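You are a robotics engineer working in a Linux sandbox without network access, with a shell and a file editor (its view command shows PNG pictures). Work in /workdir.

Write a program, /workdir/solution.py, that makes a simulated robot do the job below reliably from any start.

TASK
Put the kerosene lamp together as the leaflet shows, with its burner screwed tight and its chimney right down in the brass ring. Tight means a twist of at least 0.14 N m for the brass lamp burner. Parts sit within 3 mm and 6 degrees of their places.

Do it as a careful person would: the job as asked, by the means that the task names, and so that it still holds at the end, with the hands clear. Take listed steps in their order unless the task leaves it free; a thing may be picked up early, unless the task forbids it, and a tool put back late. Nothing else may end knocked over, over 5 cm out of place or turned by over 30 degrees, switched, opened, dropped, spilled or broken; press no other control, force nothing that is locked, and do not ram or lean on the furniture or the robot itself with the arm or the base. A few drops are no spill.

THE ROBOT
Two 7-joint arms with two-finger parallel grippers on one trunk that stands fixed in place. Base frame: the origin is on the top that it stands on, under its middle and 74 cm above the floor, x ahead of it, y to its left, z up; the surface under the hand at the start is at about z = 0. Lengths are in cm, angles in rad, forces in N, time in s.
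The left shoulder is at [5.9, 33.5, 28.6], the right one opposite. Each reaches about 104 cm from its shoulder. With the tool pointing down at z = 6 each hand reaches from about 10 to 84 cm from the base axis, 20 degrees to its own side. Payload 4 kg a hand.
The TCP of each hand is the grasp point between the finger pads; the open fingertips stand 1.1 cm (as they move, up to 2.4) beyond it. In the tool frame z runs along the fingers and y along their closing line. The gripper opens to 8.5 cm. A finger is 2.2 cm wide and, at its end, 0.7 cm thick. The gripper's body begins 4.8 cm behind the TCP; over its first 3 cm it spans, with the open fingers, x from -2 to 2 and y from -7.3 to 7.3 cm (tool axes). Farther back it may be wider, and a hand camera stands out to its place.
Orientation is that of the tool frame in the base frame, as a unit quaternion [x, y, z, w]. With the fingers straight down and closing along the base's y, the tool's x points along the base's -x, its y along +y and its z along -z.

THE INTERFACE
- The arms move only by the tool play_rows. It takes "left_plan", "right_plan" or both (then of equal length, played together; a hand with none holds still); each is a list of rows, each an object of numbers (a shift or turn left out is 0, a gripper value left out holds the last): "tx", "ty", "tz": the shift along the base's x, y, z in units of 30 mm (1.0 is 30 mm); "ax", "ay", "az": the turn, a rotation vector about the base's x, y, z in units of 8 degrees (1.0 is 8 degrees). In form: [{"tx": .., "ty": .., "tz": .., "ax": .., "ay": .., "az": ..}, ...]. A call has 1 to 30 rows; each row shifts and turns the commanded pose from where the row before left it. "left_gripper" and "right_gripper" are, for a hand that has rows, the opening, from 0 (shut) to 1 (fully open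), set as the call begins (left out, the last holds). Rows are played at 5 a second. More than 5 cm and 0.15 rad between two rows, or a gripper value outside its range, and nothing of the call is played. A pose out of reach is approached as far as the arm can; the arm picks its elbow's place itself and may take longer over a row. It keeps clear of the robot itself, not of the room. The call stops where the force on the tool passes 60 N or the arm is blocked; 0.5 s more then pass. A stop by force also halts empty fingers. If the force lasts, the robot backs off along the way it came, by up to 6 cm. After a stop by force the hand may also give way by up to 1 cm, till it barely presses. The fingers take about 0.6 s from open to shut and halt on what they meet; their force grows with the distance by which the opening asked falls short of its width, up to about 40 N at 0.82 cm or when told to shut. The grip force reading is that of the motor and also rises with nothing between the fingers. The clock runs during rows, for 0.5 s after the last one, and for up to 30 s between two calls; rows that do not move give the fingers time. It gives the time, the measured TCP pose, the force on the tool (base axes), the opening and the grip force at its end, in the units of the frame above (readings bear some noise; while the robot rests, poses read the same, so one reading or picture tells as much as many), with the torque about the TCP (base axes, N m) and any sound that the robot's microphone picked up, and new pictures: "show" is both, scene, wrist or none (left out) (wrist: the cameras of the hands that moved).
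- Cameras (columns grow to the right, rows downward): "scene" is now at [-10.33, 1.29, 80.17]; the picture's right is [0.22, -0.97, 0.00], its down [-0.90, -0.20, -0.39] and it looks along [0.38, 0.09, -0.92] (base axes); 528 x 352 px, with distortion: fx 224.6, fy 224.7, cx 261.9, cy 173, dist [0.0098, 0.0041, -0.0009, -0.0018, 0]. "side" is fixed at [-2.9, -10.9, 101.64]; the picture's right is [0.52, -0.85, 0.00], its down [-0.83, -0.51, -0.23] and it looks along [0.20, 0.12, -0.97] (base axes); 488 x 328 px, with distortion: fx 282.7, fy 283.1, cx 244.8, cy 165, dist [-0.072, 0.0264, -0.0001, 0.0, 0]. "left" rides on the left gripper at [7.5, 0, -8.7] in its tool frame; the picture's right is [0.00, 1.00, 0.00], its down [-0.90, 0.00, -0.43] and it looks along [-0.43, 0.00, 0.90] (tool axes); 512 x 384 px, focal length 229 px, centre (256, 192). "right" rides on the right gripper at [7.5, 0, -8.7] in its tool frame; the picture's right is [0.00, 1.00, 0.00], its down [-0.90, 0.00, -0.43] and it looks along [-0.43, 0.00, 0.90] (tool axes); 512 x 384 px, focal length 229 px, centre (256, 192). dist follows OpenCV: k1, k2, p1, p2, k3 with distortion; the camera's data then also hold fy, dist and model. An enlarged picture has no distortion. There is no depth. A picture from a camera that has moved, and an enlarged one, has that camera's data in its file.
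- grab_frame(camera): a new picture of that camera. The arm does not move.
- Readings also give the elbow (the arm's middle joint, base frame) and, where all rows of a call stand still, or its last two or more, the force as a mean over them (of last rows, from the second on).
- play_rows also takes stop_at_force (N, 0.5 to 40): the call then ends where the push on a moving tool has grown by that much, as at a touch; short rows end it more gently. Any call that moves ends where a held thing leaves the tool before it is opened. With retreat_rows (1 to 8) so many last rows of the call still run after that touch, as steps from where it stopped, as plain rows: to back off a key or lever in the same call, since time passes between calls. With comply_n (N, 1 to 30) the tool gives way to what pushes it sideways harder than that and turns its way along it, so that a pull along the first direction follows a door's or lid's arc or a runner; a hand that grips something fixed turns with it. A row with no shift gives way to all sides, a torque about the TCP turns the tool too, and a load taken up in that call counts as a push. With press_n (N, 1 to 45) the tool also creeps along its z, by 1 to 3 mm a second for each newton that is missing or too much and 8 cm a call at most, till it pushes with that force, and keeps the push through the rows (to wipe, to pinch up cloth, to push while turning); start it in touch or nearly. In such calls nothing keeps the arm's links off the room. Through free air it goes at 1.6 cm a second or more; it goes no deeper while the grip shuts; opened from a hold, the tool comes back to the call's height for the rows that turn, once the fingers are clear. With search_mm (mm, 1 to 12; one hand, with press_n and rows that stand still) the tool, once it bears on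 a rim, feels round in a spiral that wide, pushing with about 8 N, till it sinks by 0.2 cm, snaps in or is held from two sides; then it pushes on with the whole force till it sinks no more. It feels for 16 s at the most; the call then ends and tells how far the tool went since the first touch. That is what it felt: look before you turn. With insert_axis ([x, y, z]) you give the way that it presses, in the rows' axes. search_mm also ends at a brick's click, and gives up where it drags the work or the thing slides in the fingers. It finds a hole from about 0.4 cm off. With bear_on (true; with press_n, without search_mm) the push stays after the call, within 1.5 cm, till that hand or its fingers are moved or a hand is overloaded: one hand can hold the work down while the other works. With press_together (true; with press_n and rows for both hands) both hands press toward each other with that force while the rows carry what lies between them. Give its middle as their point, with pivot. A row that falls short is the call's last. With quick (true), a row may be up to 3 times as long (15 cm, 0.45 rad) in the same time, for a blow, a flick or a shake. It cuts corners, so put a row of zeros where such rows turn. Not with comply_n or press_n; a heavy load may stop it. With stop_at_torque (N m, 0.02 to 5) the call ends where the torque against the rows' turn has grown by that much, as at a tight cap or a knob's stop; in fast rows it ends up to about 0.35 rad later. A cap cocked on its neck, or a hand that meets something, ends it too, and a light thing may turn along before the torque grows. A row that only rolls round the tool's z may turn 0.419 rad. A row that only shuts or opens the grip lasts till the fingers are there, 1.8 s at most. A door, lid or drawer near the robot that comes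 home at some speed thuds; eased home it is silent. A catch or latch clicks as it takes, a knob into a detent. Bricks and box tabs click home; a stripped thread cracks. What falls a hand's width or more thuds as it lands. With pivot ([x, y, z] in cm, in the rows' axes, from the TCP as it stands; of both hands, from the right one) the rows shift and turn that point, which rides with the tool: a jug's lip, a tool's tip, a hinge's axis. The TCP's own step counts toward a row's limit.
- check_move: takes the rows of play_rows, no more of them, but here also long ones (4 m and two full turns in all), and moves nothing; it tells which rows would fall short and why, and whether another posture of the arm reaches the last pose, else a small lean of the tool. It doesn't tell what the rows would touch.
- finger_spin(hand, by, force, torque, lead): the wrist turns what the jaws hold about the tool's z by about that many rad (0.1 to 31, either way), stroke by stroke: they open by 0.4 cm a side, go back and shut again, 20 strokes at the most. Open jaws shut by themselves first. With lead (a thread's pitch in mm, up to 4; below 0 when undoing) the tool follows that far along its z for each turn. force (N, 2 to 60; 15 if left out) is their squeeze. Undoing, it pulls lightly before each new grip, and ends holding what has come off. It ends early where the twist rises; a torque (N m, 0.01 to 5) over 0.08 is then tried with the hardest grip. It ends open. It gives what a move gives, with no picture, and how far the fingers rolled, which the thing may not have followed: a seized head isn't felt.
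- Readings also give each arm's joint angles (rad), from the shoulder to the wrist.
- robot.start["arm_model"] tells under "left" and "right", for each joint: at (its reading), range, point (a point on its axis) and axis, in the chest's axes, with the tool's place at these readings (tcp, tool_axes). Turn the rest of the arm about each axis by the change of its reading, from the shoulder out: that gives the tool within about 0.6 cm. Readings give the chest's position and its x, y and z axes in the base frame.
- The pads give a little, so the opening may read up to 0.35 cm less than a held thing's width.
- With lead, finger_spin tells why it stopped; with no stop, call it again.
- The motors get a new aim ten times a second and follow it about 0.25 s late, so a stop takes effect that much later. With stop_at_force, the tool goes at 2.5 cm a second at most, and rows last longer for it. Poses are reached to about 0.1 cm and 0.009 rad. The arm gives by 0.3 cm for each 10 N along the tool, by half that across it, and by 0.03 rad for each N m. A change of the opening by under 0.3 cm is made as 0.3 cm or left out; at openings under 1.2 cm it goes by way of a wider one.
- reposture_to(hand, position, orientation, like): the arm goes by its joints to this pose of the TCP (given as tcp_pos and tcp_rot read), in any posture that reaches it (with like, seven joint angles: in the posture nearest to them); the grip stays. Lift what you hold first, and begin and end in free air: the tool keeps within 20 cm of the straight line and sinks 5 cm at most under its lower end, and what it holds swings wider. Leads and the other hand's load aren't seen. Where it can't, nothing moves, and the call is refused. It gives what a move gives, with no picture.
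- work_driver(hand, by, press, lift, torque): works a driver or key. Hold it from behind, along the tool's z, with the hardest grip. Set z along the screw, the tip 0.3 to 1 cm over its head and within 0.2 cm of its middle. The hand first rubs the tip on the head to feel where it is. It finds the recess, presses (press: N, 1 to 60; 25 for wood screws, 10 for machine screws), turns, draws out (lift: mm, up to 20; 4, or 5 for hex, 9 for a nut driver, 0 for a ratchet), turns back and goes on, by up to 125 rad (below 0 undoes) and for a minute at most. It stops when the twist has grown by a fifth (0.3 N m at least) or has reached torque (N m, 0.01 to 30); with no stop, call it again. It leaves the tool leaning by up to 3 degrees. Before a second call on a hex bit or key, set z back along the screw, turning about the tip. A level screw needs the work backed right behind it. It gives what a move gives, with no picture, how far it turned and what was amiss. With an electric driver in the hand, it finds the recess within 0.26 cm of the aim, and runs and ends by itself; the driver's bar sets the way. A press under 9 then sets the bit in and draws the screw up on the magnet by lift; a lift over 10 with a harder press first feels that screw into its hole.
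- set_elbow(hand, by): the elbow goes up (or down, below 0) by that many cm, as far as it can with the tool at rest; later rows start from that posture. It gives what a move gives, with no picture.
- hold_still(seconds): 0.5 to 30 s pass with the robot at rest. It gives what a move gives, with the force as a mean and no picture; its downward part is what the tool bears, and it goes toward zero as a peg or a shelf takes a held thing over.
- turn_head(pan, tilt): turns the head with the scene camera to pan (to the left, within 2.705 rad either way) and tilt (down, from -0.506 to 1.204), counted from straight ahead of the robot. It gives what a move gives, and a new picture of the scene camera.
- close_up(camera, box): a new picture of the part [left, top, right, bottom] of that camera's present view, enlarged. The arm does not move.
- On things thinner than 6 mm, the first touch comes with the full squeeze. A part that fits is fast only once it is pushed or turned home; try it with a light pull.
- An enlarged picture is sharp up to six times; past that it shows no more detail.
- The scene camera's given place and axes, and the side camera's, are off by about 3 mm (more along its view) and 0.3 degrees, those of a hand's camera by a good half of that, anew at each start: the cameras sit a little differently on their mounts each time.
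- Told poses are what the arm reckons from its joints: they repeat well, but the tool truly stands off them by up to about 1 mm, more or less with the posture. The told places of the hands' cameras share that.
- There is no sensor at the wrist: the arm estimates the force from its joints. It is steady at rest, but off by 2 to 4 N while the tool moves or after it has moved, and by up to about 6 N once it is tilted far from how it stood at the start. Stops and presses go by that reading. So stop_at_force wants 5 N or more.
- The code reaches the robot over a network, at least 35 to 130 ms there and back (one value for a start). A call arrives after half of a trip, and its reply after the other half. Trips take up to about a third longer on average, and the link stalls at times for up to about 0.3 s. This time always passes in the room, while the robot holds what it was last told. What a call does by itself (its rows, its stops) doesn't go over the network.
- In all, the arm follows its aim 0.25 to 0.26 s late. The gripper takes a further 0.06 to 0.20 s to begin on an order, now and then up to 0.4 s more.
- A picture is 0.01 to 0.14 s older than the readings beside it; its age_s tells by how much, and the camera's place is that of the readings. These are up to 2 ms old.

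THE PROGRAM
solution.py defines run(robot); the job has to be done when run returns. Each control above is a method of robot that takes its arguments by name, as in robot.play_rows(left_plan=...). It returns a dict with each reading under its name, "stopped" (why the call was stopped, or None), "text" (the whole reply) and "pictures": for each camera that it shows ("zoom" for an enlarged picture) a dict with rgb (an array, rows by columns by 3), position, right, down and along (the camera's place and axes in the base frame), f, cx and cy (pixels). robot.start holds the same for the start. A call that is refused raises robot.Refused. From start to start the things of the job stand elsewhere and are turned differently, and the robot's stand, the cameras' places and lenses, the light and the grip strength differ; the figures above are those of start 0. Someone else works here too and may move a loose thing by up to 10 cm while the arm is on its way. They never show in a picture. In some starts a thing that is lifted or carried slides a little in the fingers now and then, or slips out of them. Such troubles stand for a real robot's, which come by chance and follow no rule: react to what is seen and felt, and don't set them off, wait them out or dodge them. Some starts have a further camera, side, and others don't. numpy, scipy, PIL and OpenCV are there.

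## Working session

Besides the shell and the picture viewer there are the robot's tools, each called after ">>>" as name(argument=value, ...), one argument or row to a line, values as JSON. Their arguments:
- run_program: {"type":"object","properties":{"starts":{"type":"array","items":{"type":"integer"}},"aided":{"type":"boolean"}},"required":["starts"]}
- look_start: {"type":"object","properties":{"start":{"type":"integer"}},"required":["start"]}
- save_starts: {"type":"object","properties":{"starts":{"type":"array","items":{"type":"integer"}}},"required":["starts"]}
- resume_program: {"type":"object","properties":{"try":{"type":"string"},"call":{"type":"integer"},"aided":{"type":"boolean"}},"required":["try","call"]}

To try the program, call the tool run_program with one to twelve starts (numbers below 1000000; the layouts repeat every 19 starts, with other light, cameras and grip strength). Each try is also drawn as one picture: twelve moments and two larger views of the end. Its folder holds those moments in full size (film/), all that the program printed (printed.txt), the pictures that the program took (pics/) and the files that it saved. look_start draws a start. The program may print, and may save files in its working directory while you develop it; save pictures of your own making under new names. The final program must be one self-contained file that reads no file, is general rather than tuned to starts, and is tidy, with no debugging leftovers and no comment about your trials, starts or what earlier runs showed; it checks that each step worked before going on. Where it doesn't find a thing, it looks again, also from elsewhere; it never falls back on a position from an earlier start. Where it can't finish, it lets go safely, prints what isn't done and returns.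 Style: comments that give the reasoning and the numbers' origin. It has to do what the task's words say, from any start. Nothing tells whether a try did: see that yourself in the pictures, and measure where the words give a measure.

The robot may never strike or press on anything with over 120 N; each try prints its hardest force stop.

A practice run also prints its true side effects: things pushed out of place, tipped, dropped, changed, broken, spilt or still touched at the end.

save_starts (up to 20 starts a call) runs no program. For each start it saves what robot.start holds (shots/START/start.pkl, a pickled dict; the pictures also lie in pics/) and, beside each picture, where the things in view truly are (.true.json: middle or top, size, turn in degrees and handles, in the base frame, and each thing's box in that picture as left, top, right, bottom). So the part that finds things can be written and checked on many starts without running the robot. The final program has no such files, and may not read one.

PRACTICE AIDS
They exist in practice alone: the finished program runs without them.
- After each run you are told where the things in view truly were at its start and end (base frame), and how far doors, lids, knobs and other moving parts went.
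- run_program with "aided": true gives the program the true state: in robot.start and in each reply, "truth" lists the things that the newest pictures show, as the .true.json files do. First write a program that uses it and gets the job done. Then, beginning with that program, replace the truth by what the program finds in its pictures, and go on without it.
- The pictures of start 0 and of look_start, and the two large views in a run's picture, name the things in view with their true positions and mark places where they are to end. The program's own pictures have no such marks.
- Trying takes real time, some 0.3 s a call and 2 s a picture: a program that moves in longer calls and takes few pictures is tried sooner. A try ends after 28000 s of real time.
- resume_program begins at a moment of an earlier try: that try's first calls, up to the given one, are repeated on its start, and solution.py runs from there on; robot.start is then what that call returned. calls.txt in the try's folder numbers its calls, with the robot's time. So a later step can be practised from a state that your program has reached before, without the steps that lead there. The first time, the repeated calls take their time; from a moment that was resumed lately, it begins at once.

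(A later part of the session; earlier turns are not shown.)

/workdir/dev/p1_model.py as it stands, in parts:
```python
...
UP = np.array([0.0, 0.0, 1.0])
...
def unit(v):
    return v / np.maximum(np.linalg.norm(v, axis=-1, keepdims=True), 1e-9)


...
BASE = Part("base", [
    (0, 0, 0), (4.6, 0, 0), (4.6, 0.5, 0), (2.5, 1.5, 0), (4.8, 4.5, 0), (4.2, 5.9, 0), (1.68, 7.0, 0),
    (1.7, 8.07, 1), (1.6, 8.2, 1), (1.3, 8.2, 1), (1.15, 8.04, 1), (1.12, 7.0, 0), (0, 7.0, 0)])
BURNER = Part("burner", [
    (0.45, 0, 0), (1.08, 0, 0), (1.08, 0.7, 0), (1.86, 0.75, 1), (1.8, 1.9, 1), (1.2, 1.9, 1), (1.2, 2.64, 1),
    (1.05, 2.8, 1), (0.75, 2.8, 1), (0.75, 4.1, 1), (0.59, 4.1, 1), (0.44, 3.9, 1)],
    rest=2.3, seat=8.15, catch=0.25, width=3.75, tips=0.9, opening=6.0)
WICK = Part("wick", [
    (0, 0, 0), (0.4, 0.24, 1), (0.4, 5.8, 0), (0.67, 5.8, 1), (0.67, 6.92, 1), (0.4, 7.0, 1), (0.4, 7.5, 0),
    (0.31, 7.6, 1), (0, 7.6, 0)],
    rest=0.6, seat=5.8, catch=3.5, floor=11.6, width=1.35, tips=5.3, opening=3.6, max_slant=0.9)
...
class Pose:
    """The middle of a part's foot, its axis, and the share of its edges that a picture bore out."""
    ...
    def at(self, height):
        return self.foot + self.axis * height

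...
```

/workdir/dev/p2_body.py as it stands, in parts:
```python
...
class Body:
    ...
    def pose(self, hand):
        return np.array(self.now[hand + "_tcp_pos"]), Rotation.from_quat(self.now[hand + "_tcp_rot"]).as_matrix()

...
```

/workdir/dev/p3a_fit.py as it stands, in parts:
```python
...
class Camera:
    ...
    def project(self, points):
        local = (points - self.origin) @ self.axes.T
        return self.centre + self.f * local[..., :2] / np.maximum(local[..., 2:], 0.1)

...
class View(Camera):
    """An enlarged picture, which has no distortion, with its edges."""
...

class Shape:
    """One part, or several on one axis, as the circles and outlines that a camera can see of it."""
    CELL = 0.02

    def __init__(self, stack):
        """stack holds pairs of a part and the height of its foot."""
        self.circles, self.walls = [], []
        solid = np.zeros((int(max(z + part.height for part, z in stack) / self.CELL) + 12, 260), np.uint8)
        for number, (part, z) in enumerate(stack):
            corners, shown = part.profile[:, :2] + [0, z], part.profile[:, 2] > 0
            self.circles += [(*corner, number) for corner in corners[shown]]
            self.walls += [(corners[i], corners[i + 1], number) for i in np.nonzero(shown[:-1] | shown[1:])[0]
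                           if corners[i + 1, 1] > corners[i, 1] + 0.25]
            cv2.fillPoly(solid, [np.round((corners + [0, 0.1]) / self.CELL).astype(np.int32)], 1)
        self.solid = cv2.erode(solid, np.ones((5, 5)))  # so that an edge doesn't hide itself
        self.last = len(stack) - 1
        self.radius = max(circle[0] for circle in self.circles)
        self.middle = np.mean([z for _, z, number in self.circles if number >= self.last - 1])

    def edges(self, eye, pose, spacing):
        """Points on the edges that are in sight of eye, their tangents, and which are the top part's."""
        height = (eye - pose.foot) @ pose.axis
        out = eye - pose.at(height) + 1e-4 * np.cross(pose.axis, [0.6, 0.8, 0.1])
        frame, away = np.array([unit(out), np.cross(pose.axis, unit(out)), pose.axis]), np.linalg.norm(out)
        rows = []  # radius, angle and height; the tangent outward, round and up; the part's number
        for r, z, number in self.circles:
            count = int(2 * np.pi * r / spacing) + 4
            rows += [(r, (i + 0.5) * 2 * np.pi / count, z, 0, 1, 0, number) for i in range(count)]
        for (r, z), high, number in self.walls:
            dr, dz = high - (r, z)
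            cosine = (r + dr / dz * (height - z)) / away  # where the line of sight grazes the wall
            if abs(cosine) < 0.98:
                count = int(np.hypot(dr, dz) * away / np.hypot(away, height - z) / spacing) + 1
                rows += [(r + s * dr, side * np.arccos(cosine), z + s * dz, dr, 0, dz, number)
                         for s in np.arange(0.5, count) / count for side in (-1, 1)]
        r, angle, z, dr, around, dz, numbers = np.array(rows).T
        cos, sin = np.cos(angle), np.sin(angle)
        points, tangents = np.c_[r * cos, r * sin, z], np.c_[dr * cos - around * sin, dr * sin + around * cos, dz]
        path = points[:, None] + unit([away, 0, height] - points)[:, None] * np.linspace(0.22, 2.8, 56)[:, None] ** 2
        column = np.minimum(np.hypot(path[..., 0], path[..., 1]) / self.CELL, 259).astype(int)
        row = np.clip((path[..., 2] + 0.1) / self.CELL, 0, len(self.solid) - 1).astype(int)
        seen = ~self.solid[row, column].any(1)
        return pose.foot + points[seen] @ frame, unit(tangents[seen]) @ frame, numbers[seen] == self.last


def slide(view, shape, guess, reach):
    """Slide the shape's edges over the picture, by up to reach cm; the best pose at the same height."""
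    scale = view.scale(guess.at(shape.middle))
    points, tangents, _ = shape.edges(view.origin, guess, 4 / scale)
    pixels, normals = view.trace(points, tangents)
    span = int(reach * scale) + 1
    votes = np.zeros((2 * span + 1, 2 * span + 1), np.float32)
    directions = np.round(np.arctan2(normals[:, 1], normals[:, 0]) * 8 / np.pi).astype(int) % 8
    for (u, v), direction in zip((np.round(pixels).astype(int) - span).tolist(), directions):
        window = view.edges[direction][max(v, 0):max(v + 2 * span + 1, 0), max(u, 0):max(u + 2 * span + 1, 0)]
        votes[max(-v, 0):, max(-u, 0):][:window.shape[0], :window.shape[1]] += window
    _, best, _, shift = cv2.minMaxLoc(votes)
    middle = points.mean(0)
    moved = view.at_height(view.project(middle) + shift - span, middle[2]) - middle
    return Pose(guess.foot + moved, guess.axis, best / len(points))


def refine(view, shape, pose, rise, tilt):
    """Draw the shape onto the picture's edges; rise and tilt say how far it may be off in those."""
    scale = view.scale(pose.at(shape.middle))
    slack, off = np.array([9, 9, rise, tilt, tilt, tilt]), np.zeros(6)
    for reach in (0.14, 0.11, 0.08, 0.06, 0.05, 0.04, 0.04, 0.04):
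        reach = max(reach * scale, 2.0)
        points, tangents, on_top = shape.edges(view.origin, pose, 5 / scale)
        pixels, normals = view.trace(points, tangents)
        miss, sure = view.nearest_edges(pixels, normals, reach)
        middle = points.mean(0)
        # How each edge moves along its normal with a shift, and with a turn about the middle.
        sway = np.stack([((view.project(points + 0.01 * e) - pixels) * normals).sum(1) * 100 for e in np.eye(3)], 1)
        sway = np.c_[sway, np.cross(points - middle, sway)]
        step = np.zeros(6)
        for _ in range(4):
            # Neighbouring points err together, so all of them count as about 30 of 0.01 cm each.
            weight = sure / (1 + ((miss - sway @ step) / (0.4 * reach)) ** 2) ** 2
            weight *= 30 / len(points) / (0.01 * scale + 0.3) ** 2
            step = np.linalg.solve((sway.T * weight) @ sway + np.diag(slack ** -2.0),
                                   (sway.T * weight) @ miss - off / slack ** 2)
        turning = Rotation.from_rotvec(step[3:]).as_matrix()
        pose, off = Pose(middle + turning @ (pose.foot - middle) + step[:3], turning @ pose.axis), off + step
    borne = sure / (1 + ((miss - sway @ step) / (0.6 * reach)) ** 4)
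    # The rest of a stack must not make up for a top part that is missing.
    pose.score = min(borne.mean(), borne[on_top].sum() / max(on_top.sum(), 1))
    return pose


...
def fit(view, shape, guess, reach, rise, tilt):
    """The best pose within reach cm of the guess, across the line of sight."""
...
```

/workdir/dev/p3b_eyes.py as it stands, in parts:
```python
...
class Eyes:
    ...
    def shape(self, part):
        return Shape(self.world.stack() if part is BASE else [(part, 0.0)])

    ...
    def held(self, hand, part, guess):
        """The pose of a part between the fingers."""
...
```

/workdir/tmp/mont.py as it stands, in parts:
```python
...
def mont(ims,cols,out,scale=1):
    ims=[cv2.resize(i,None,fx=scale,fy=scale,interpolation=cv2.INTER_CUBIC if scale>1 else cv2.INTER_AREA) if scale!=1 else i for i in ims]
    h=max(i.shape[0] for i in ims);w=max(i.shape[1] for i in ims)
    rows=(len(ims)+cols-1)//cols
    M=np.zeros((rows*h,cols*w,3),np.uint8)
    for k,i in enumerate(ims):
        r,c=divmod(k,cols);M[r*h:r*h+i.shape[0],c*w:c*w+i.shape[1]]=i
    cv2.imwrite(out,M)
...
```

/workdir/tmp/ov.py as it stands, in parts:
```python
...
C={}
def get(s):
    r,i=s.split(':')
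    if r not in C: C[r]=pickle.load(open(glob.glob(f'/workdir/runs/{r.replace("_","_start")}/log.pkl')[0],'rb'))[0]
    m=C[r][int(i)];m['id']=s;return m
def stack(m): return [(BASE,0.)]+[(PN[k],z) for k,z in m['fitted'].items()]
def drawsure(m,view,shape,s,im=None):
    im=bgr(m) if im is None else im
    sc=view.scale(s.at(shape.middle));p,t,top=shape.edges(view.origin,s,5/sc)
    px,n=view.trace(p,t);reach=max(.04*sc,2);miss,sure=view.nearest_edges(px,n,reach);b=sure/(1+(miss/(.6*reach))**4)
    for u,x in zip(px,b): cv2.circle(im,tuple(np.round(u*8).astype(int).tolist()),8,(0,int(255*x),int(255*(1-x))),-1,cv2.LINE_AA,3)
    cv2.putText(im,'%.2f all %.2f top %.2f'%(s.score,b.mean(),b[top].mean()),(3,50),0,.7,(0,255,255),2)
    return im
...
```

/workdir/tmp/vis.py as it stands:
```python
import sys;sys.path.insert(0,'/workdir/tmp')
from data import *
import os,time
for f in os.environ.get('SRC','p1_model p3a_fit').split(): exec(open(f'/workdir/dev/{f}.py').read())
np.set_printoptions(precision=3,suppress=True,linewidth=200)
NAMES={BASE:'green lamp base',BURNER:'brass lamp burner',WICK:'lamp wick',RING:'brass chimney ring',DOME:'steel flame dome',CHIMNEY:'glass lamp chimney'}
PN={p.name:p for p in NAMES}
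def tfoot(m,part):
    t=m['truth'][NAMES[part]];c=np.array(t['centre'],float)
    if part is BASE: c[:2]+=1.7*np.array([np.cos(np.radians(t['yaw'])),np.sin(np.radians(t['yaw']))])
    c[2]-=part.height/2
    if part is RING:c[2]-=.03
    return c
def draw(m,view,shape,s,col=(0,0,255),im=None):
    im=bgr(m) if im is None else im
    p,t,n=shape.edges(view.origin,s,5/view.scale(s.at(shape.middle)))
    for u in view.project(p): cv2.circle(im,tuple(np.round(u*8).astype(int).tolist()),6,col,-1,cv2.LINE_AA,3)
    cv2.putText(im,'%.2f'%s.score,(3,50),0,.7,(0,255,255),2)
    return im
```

View /workdir/runs/015_start25/film.png

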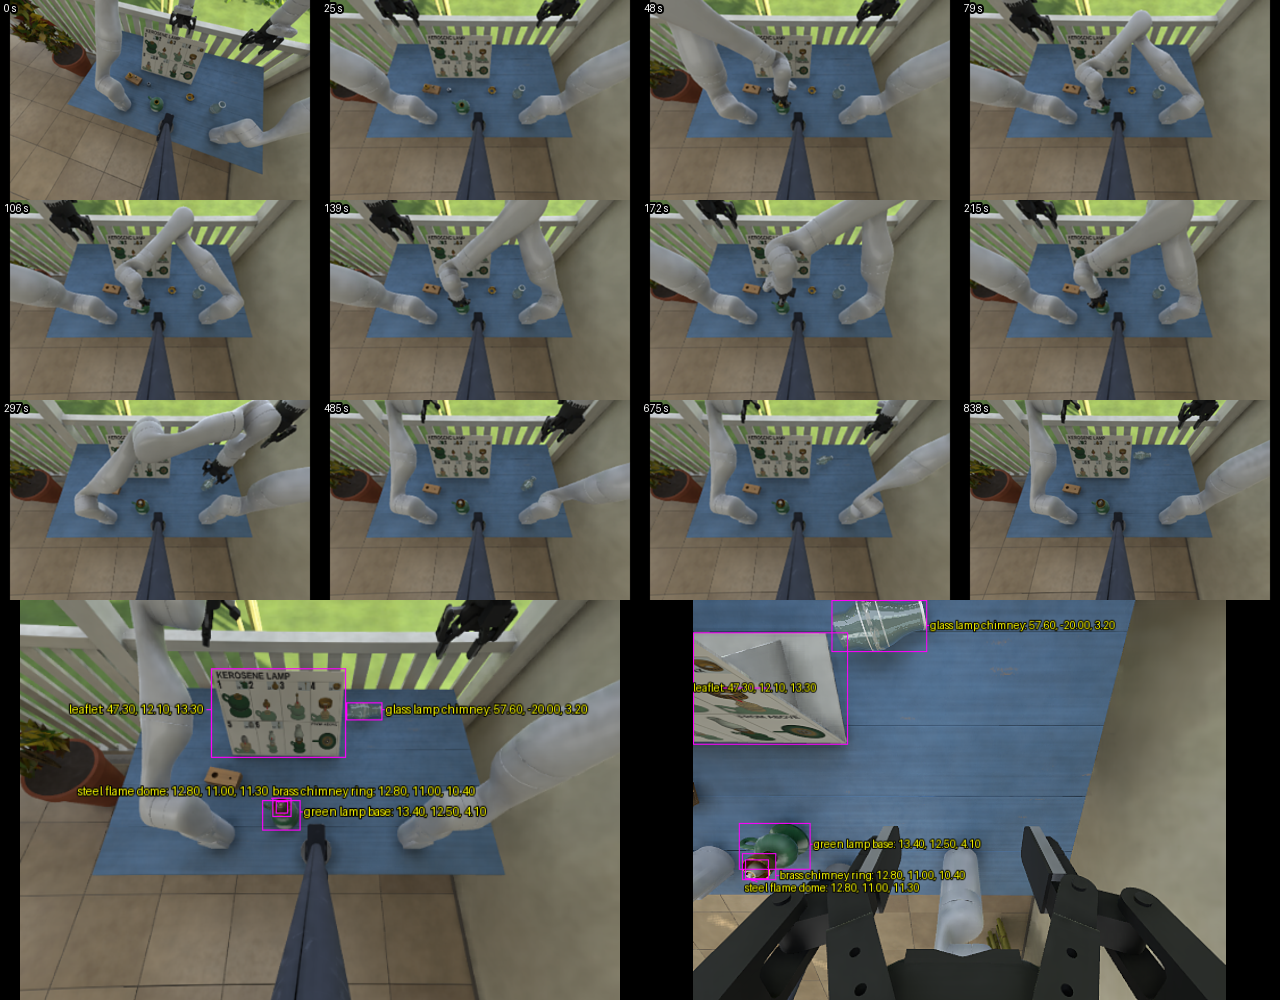

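```bash
cd /workdir && cat > tmp/w1.py <<'EOF'
from ov import *
ims=[]
for a in ['015_21:33','015_21:34','015_21:36','015_21:37','015_24:35','015_22:47']:
    m=get(a);v=View(m['pic']);print(a,m['tag'][-1][0])
    if m['tag'][-1][0] in('examine','held') and m['tag'][-1][1][1]=='wick': sh=Shape([(WICK,0)]);f=tfoot(m,WICK);top=f+UP*6.6
    else: sh=Shape([(BASE,0),(BURNER,7.5),(WICK,tfoot(m,WICK)[2])]);f=tfoot(m,BASE);top=f+UP*12.4
    s=fit(v,sh,Pose(f,UP),1.4,.3,.02);u=v.project(top+s.foot-f).astype(int);h=70
    for im in (bgr(m),drawsure(m,v,sh,s)):
        im=cv2.copyMakeBorder(im,h,h,h,h,0)[u[1]:u[1]+2*h,u[0]:u[0]+2*h];ims.append(cv2.resize(im,None,fx=3,fy=3,interpolation=cv2.INTER_CUBIC))
mont(ims,4,'/workdir/tmp/a.png',1)
EOF
cd tmp && python3 w1.py
```

```text
015_21:33 examine
015_21:34 held
015_21:36 on_lamp
015_21:37 on_lamp
015_24:35 on_lamp
015_22:47 examine
```

View /workdir/tmp/a.png

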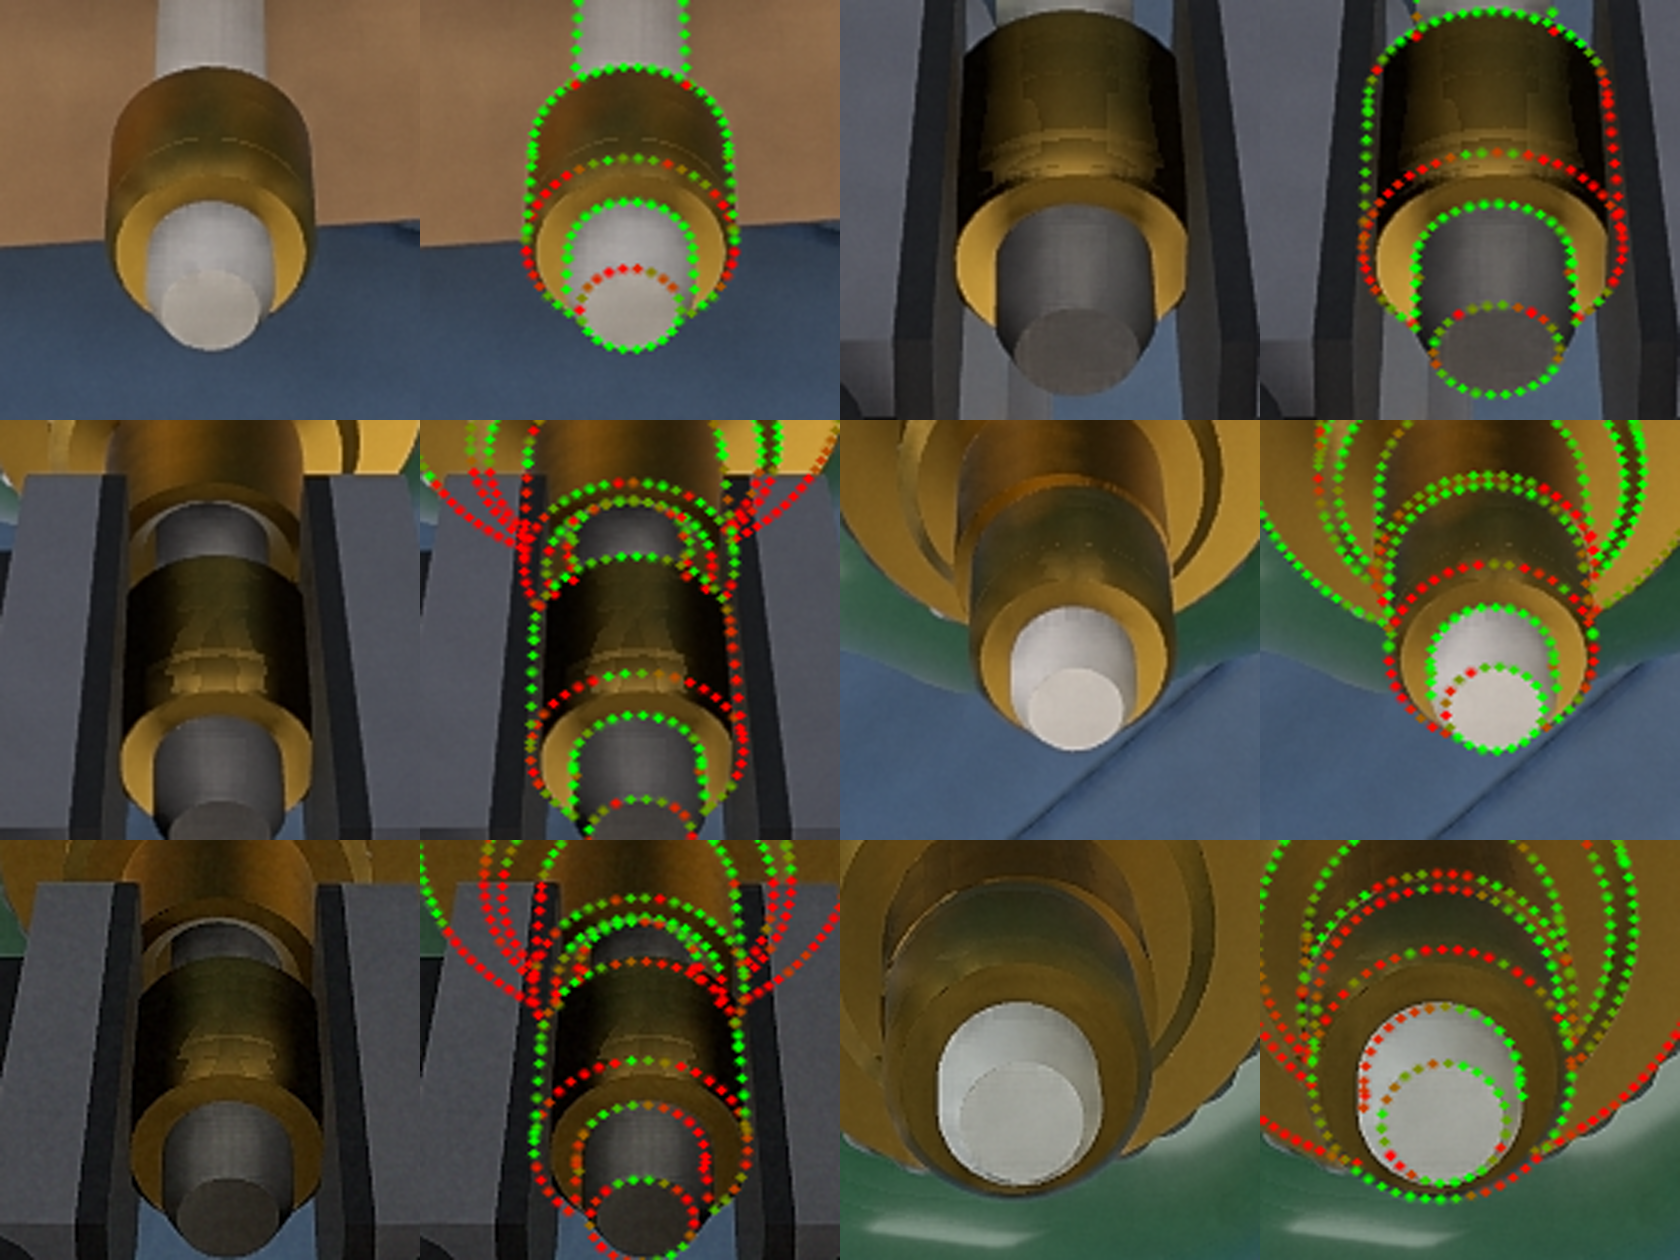

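```bash
cd /workdir && cp -r dev dev_015 && python3 - <<'EOF'
def sub(f,a,b):
    s=open(f).read(); assert s.count(a)==1,(f,a,s.count(a)); open(f,'w').write(s.replace(a,b))
sub('dev/p1_model.py','''(0.67, 5.8, 1), (0.67, 6.92, 1), (0.4, 7.0, 1), (0.4, 7.5, 0),
    (0.31, 7.6, 1), (0, 7.6, 0)],''','''(0.67, 5.8, 1), (0.67, 6.9, 0), (0.6, 7.0, 1), (0.4, 7.0, 1),
    (0.4, 7.5, 0), (0.31, 7.6, 1), (0, 7.6, 0)],''')
s=open('dev/p3a_fit.py').read()
a=s.index('class Shape:');b=s.index('def slide(')
s=s[:a]+'''class Shape:
    """A part as the circles and outlines that a camera can see of it."""
    CELL = 0.02

    def __init__(self, part, height=0.0, stack=()):
        """The part's foot is at this height; stack holds pairs of a part that may hide it, and its height."""
        corners, shown = part.profile[:, :2] + [0, height], part.profile[:, 2] > 0
        self.circles = corners[shown]
        self.walls = [corners[i:i + 2] for i in np.nonzero(shown[:-1] | shown[1:])[0]
                      if corners[i + 1, 1] > corners[i, 1] + 0.25]
        self.radius, self.middle = self.circles[:, 0].max(), self.circles[:, 1].mean()
        section = np.zeros((1300, 260), np.uint8)
        for each, z in [(part, height), *stack]:
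            cv2.fillPoly(section, [np.round((each.profile[:, :2] + [0, z + 0.1]) / self.CELL).astype(np.int32)], 1)
        self.section = cv2.erode(section, np.ones((5, 5)))  # so that an edge doesn't hide itself

    def edges(self, eye, pose, spacing):
        """Points on the edges that are in sight of eye, and their tangents."""
        height = (eye - pose.foot) @ pose.axis
        out = eye - pose.at(height) + 1e-4 * np.cross(pose.axis, [0.6, 0.8, 0.1])
        frame, away = np.array([unit(out), np.cross(pose.axis, unit(out)), pose.axis]), np.linalg.norm(out)
        rows = []  # radius, angle and height; the tangent outward, round and up
        for r, z in self.circles:
            count = int(2 * np.pi * r / spacing) + 4
            rows += [(r, (i + 0.5) * 2 * np.pi / count, z, 0, 1, 0) for i in range(count)]
        for (r, z), high in self.walls:
            dr, dz = high - (r, z)
            cosine = (r + dr / dz * (height - z)) / away  # where the line of sight grazes the wall
            if abs(cosine) < 0.98:
                count = int(np.hypot(dr, dz) * away / np.hypot(away, height - z) / spacing) + 1
                rows += [(r + s * dr, side * np.arccos(cosine), z + s * dz, dr, 0, dz)
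                         for s in np.arange(0.5, count) / count for side in (-1, 1)]
        r, angle, z, dr, around, dz = np.array(rows).T
        cos, sin = np.cos(angle), np.sin(angle)
        points, tangents = np.c_[r * cos, r * sin, z], np.c_[dr * cos - around * sin, dr * sin + around * cos, dz]
        path = points[:, None] + unit([away, 0, height] - points)[:, None] * np.linspace(0.22, 2.8, 56)[:, None] ** 2
        cells = np.stack([path[..., 2] + 0.1, np.hypot(path[..., 0], path[..., 1])], -1) / self.CELL
        row, column = np.moveaxis(np.clip(cells.astype(int), 0, np.subtract(self.section.shape, 1)), -1, 0)
        seen = ~self.section[row, column].any(1)
        seen[seen.argmax()] = True  # never none at all
        return pose.foot + points[seen] @ frame, unit(tangents[seen]) @ frame


'''+s[b:]
s=s.replace('points, tangents, _ = shape.edges','points, tangents = shape.edges').replace('points, tangents, on_top = shape.edges','points, tangents = shape.edges')
s=s.replace('''    borne = sure / (1 + ((miss - sway @ step) / (0.6 * reach)) ** 4)
    # The rest of a stack must not make up for a top part that is missing.
    pose.score = min(borne.mean(), borne[on_top].sum() / max(on_top.sum(), 1))
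''','''    pose.score = (sure / (1 + ((miss - sway @ step) / (0.6 * reach)) ** 4)).mean()
''')
open('dev/p3a_fit.py','w').write(s)
sub('tmp/vis.py','p,t,n=shape.edges','p,t=shape.edges')
sub('tmp/ov.py','p,t,top=shape.edges','p,t=shape.edges')
sub('tmp/ov.py',"'%.2f all %.2f top %.2f'%(s.score,b.mean(),b[top].mean())","'%.2f'%(s.score)")
EOF
cat > tmp/e1.py <<'EOF'
from ov import *
def marker(st): return max(st[1:] or st,key=lambda e:e[0].radius)
rows={}
for r in range(19,31):
    get(f'015_{r}:0');L=C[f'015_{r}'];bias={};seenk=set()
    for i,m in enumerate(L):
        if m['cam']=='scene' or not m['tag']: continue
        tags=[t[0] for t in m['tag']];t,a=m['tag'][-1];st=stack(m);h=m['cam'];m['id']=f'015_{r}:{i}'
        if 'survey' in tags or (r==25 and i>49): continue
        v=View(m['pic'])
        if t=='examine' and a[1]!='base':
            p=PN[a[1]];f=tfoot(m,p)
            if f[2]>3: continue
            f[2]=p.rest;s=fit(v,Shape(p),Pose(f,UP),1.4,.3,.05 if p is WICK else .005);e=s.at(Shape(p).middle)-f-UP*Shape(p).middle;bias.setdefault(h,[]).append(e[2]);rows.setdefault('pick '+p.name,[]).append((s.score,0,0,e[2]-np.mean(bias[h]),m['id']));continue
        if t not in('examine','on_lamp','held'):continue
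        k=(t,tuple(tags),len(st),h)
        if k in seenk: continue
        seenk.add(k)
        bz=np.mean(bias.get(h,[0]));v.origin=v.origin-UP*bz
        f=tfoot(m,BASE)
        if t=='held':
            p=PN[a[1]];f=tfoot(m,p);s=fit(v,Shape(p),Pose(f,UP),.7,.3,.04);e=s.foot-f;held=e;rows.setdefault('held '+p.name,[]).append((s.score,0,0,e[2],m['id']));continue
        if t=='examine':
            p,z=marker(st);sh=Shape(p,z,st);s=fit(v,sh,Pose(f,UP),1.4,.15 if h in bias else .3,.005);e=s.at(sh.middle)-f-UP*sh.middle
            if 'set_on_lamp' in tags: e[:2]-=held[:2]
            rows.setdefault('lamp %d %s'%(len(st),tags[0]),[]).append((s.score,*e,m['id']))
        elif 'lamp_under' in tags:
            p,z=marker(st);sh=Shape(p,z,st+[(PN[a[1]],a[2])]);s=fit(v,sh,Pose(f,UP),.5,.1,.005);e=s.at(sh.middle)-f-UP*sh.middle
            rows.setdefault('under '+a[1],[]).append((s.score,*e,m['id']))
        else:
            p=PN[a[1]];sh=Shape(p,p.seat,st);s=fit(v,sh,Pose(f,UP),.7,.3,.03);e=s.at(sh.middle)-f-UP*sh.middle
            rows.setdefault('seated '+a[1],[]).append((s.score,np.hypot(*e[:2]),np.arccos(s.axis[2]),e[2],m['id']))
for k in sorted(rows):
    A=np.array([x[:4] for x in rows[k]],float);print('%-22s n%3d score %.2f %.2f %.2f (%s)'%(k,len(A),A[:,0].min(),np.median(A[:,0]),A[:,0].max(),rows[k][A[:,0].argmin()][4]),'mean',A[:,1:].mean(0).round(2),'min',A[:,1:].min(0).round(2),'max',A[:,1:].max(0).round(2),rows[k][np.abs(A[:,3]).argmax()][4])
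EOF
cd tmp && time python3 e1.py
```

```text
held burner            n 12 score 0.67 0.77 0.82 (015_19:16) mean [ 0.    0.   -0.02] min [ 0.    0.   -0.08] max [0.   0.   0.06] 015_19:16
held chimney           n  4 score 0.72 0.75 0.78 (015_21:111) mean [0.   0.   0.04] min [ 0.    0.   -0.05] max [0.  0.  0.1] 015_30:51
held dome              n  5 score 0.80 0.88 0.89 (015_30:45) mean [ 0.    0.   -0.02] min [ 0.    0.   -0.11] max [0.   0.   0.04] 015_25:44
held ring              n 20 score 0.66 0.77 0.84 (015_30:40) mean [0.   0.   0.05] min [ 0.    0.   -0.11] max [0.   0.   0.12] 015_20:40
held wick              n 12 score 0.74 0.78 0.81 (015_25:33) mean [ 0.    0.   -0.03] min [ 0.    0.   -0.11] max [0.   0.   0.06] 015_25:33
lamp 1 set_on_lamp     n 12 score 0.80 0.89 0.92 (015_28:19) mean [-0.    0.   -0.02] min [-0.1  -0.09 -0.08] max [0.09 0.12 0.01] 015_24:17
lamp 2 screw           n 12 score 0.69 0.82 0.84 (015_29:19) mean [ 0.05 -0.09  0.09] min [-0.06 -0.4  -0.23] max [0.2  0.14 0.48] 015_20:19
lamp 2 set_on_lamp     n 12 score 0.66 0.73 0.81 (015_25:34) mean [ 0.02 -0.02  0.  ] min [-0.09 -0.18 -0.11] max [0.12 0.15 0.06] 015_25:34
lamp 3 set_on_lamp     n 13 score 0.54 0.64 0.72 (015_28:43) mean [0.01 0.01 0.09] min [-0.05 -0.09 -0.04] max [0.08 0.12 0.14] 015_27:41
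lamp 4 set_on_lamp     n  5 score 0.87 0.88 0.91 (015_30:46) mean [ 0.03 -0.01 -0.07] min [-0.07 -0.09 -0.16] max [ 0.09  0.06 -0.02] 015_25:45
lamp 5 set_on_lamp     n  4 score 0.92 0.97 0.98 (015_28:184) mean [-0.02  0.04 -0.13] min [-0.06 -0.01 -0.21] max [ 0.03  0.13 -0.09] 015_28:184
pick burner            n 24 score 0.52 0.62 0.75 (015_23:14) mean [ 0.    0.   -0.01] min [ 0.    0.   -0.07] max [0.   0.   0.01] 015_29:15
pick chimney           n 10 score 0.75 0.81 0.84 (015_30:49) mean [0.   0.   0.01] min [ 0.    0.   -0.08] max [0.   0.   0.06] 015_28:181
pick dome              n 10 score 0.62 0.67 0.73 (015_29:47) mean [0.   0.   0.02] min [ 0.    0.   -0.06] max [0.   0.   0.07] 015_28:175
pick ring              n 24 score 0.71 0.84 0.87 (015_30:39) mean [ 0.    0.   -0.01] min [ 0.    0.   -0.19] max [0.   0.   0.05] 015_25:37
pick wick              n 24 score 0.58 0.65 0.75 (015_30:32) mean [0.   0.   0.02] min [ 0.    0.   -0.06] max [0.   0.   0.13] 015_28:34
seated burner          n 12 score 0.61 0.75 0.83 (015_19:18) mean [ 0.14  0.   -0.04] min [ 0.05  0.   -0.09] max [ 0.37  0.01 -0.01] 015_27:18
seated chimney         n  4 score 0.77 0.82 0.84 (015_30:88) mean [0.14 0.   0.01] min [ 0.1   0.   -0.05] max [0.2  0.01 0.05] 015_30:88
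seated dome            n  5 score 0.81 0.86 0.92 (015_30:48) mean [0.19 0.   0.06] min [ 0.1   0.   -0.01] max [0.27 0.01 0.15] 015_29:52
seated ring            n  6 score 0.84 0.87 0.89 (015_29:46) mean [ 0.13  0.   -0.01] min [ 0.08  0.   -0.16] max [0.2  0.01 0.05] 015_25:41
seated wick            n 12 score 0.63 0.75 0.84 (015_25:36) mean [0.21 0.01 0.11] min [0.08 0.   0.05] max [0.34 0.02 0.22] 015_30:37
under dome             n  5 score 0.51 0.57 0.59 (015_29:51) mean [ 0.01  0.05 -0.04] min [-0.15 -0.22 -0.1 ] max [0.18 0.25 0.  ] 015_25:46
under ring             n  1 score 0.81 0.81 0.81 (015_27:42) mean [0.04 0.22 0.08] min [0.04 0.22 0.08] max [0.04 0.22 0.08] 015_27:42
under wick             n 12 score 0.52 0.59 0.64 (015_25:35) mean [ 0.08 -0.01  0.  ] min [-0.21 -0.23 -0.05] max [0.27 0.21 0.04] 015_25:35
real	0m33.501s
user	0m27.014s
sys	0m3.402s
```

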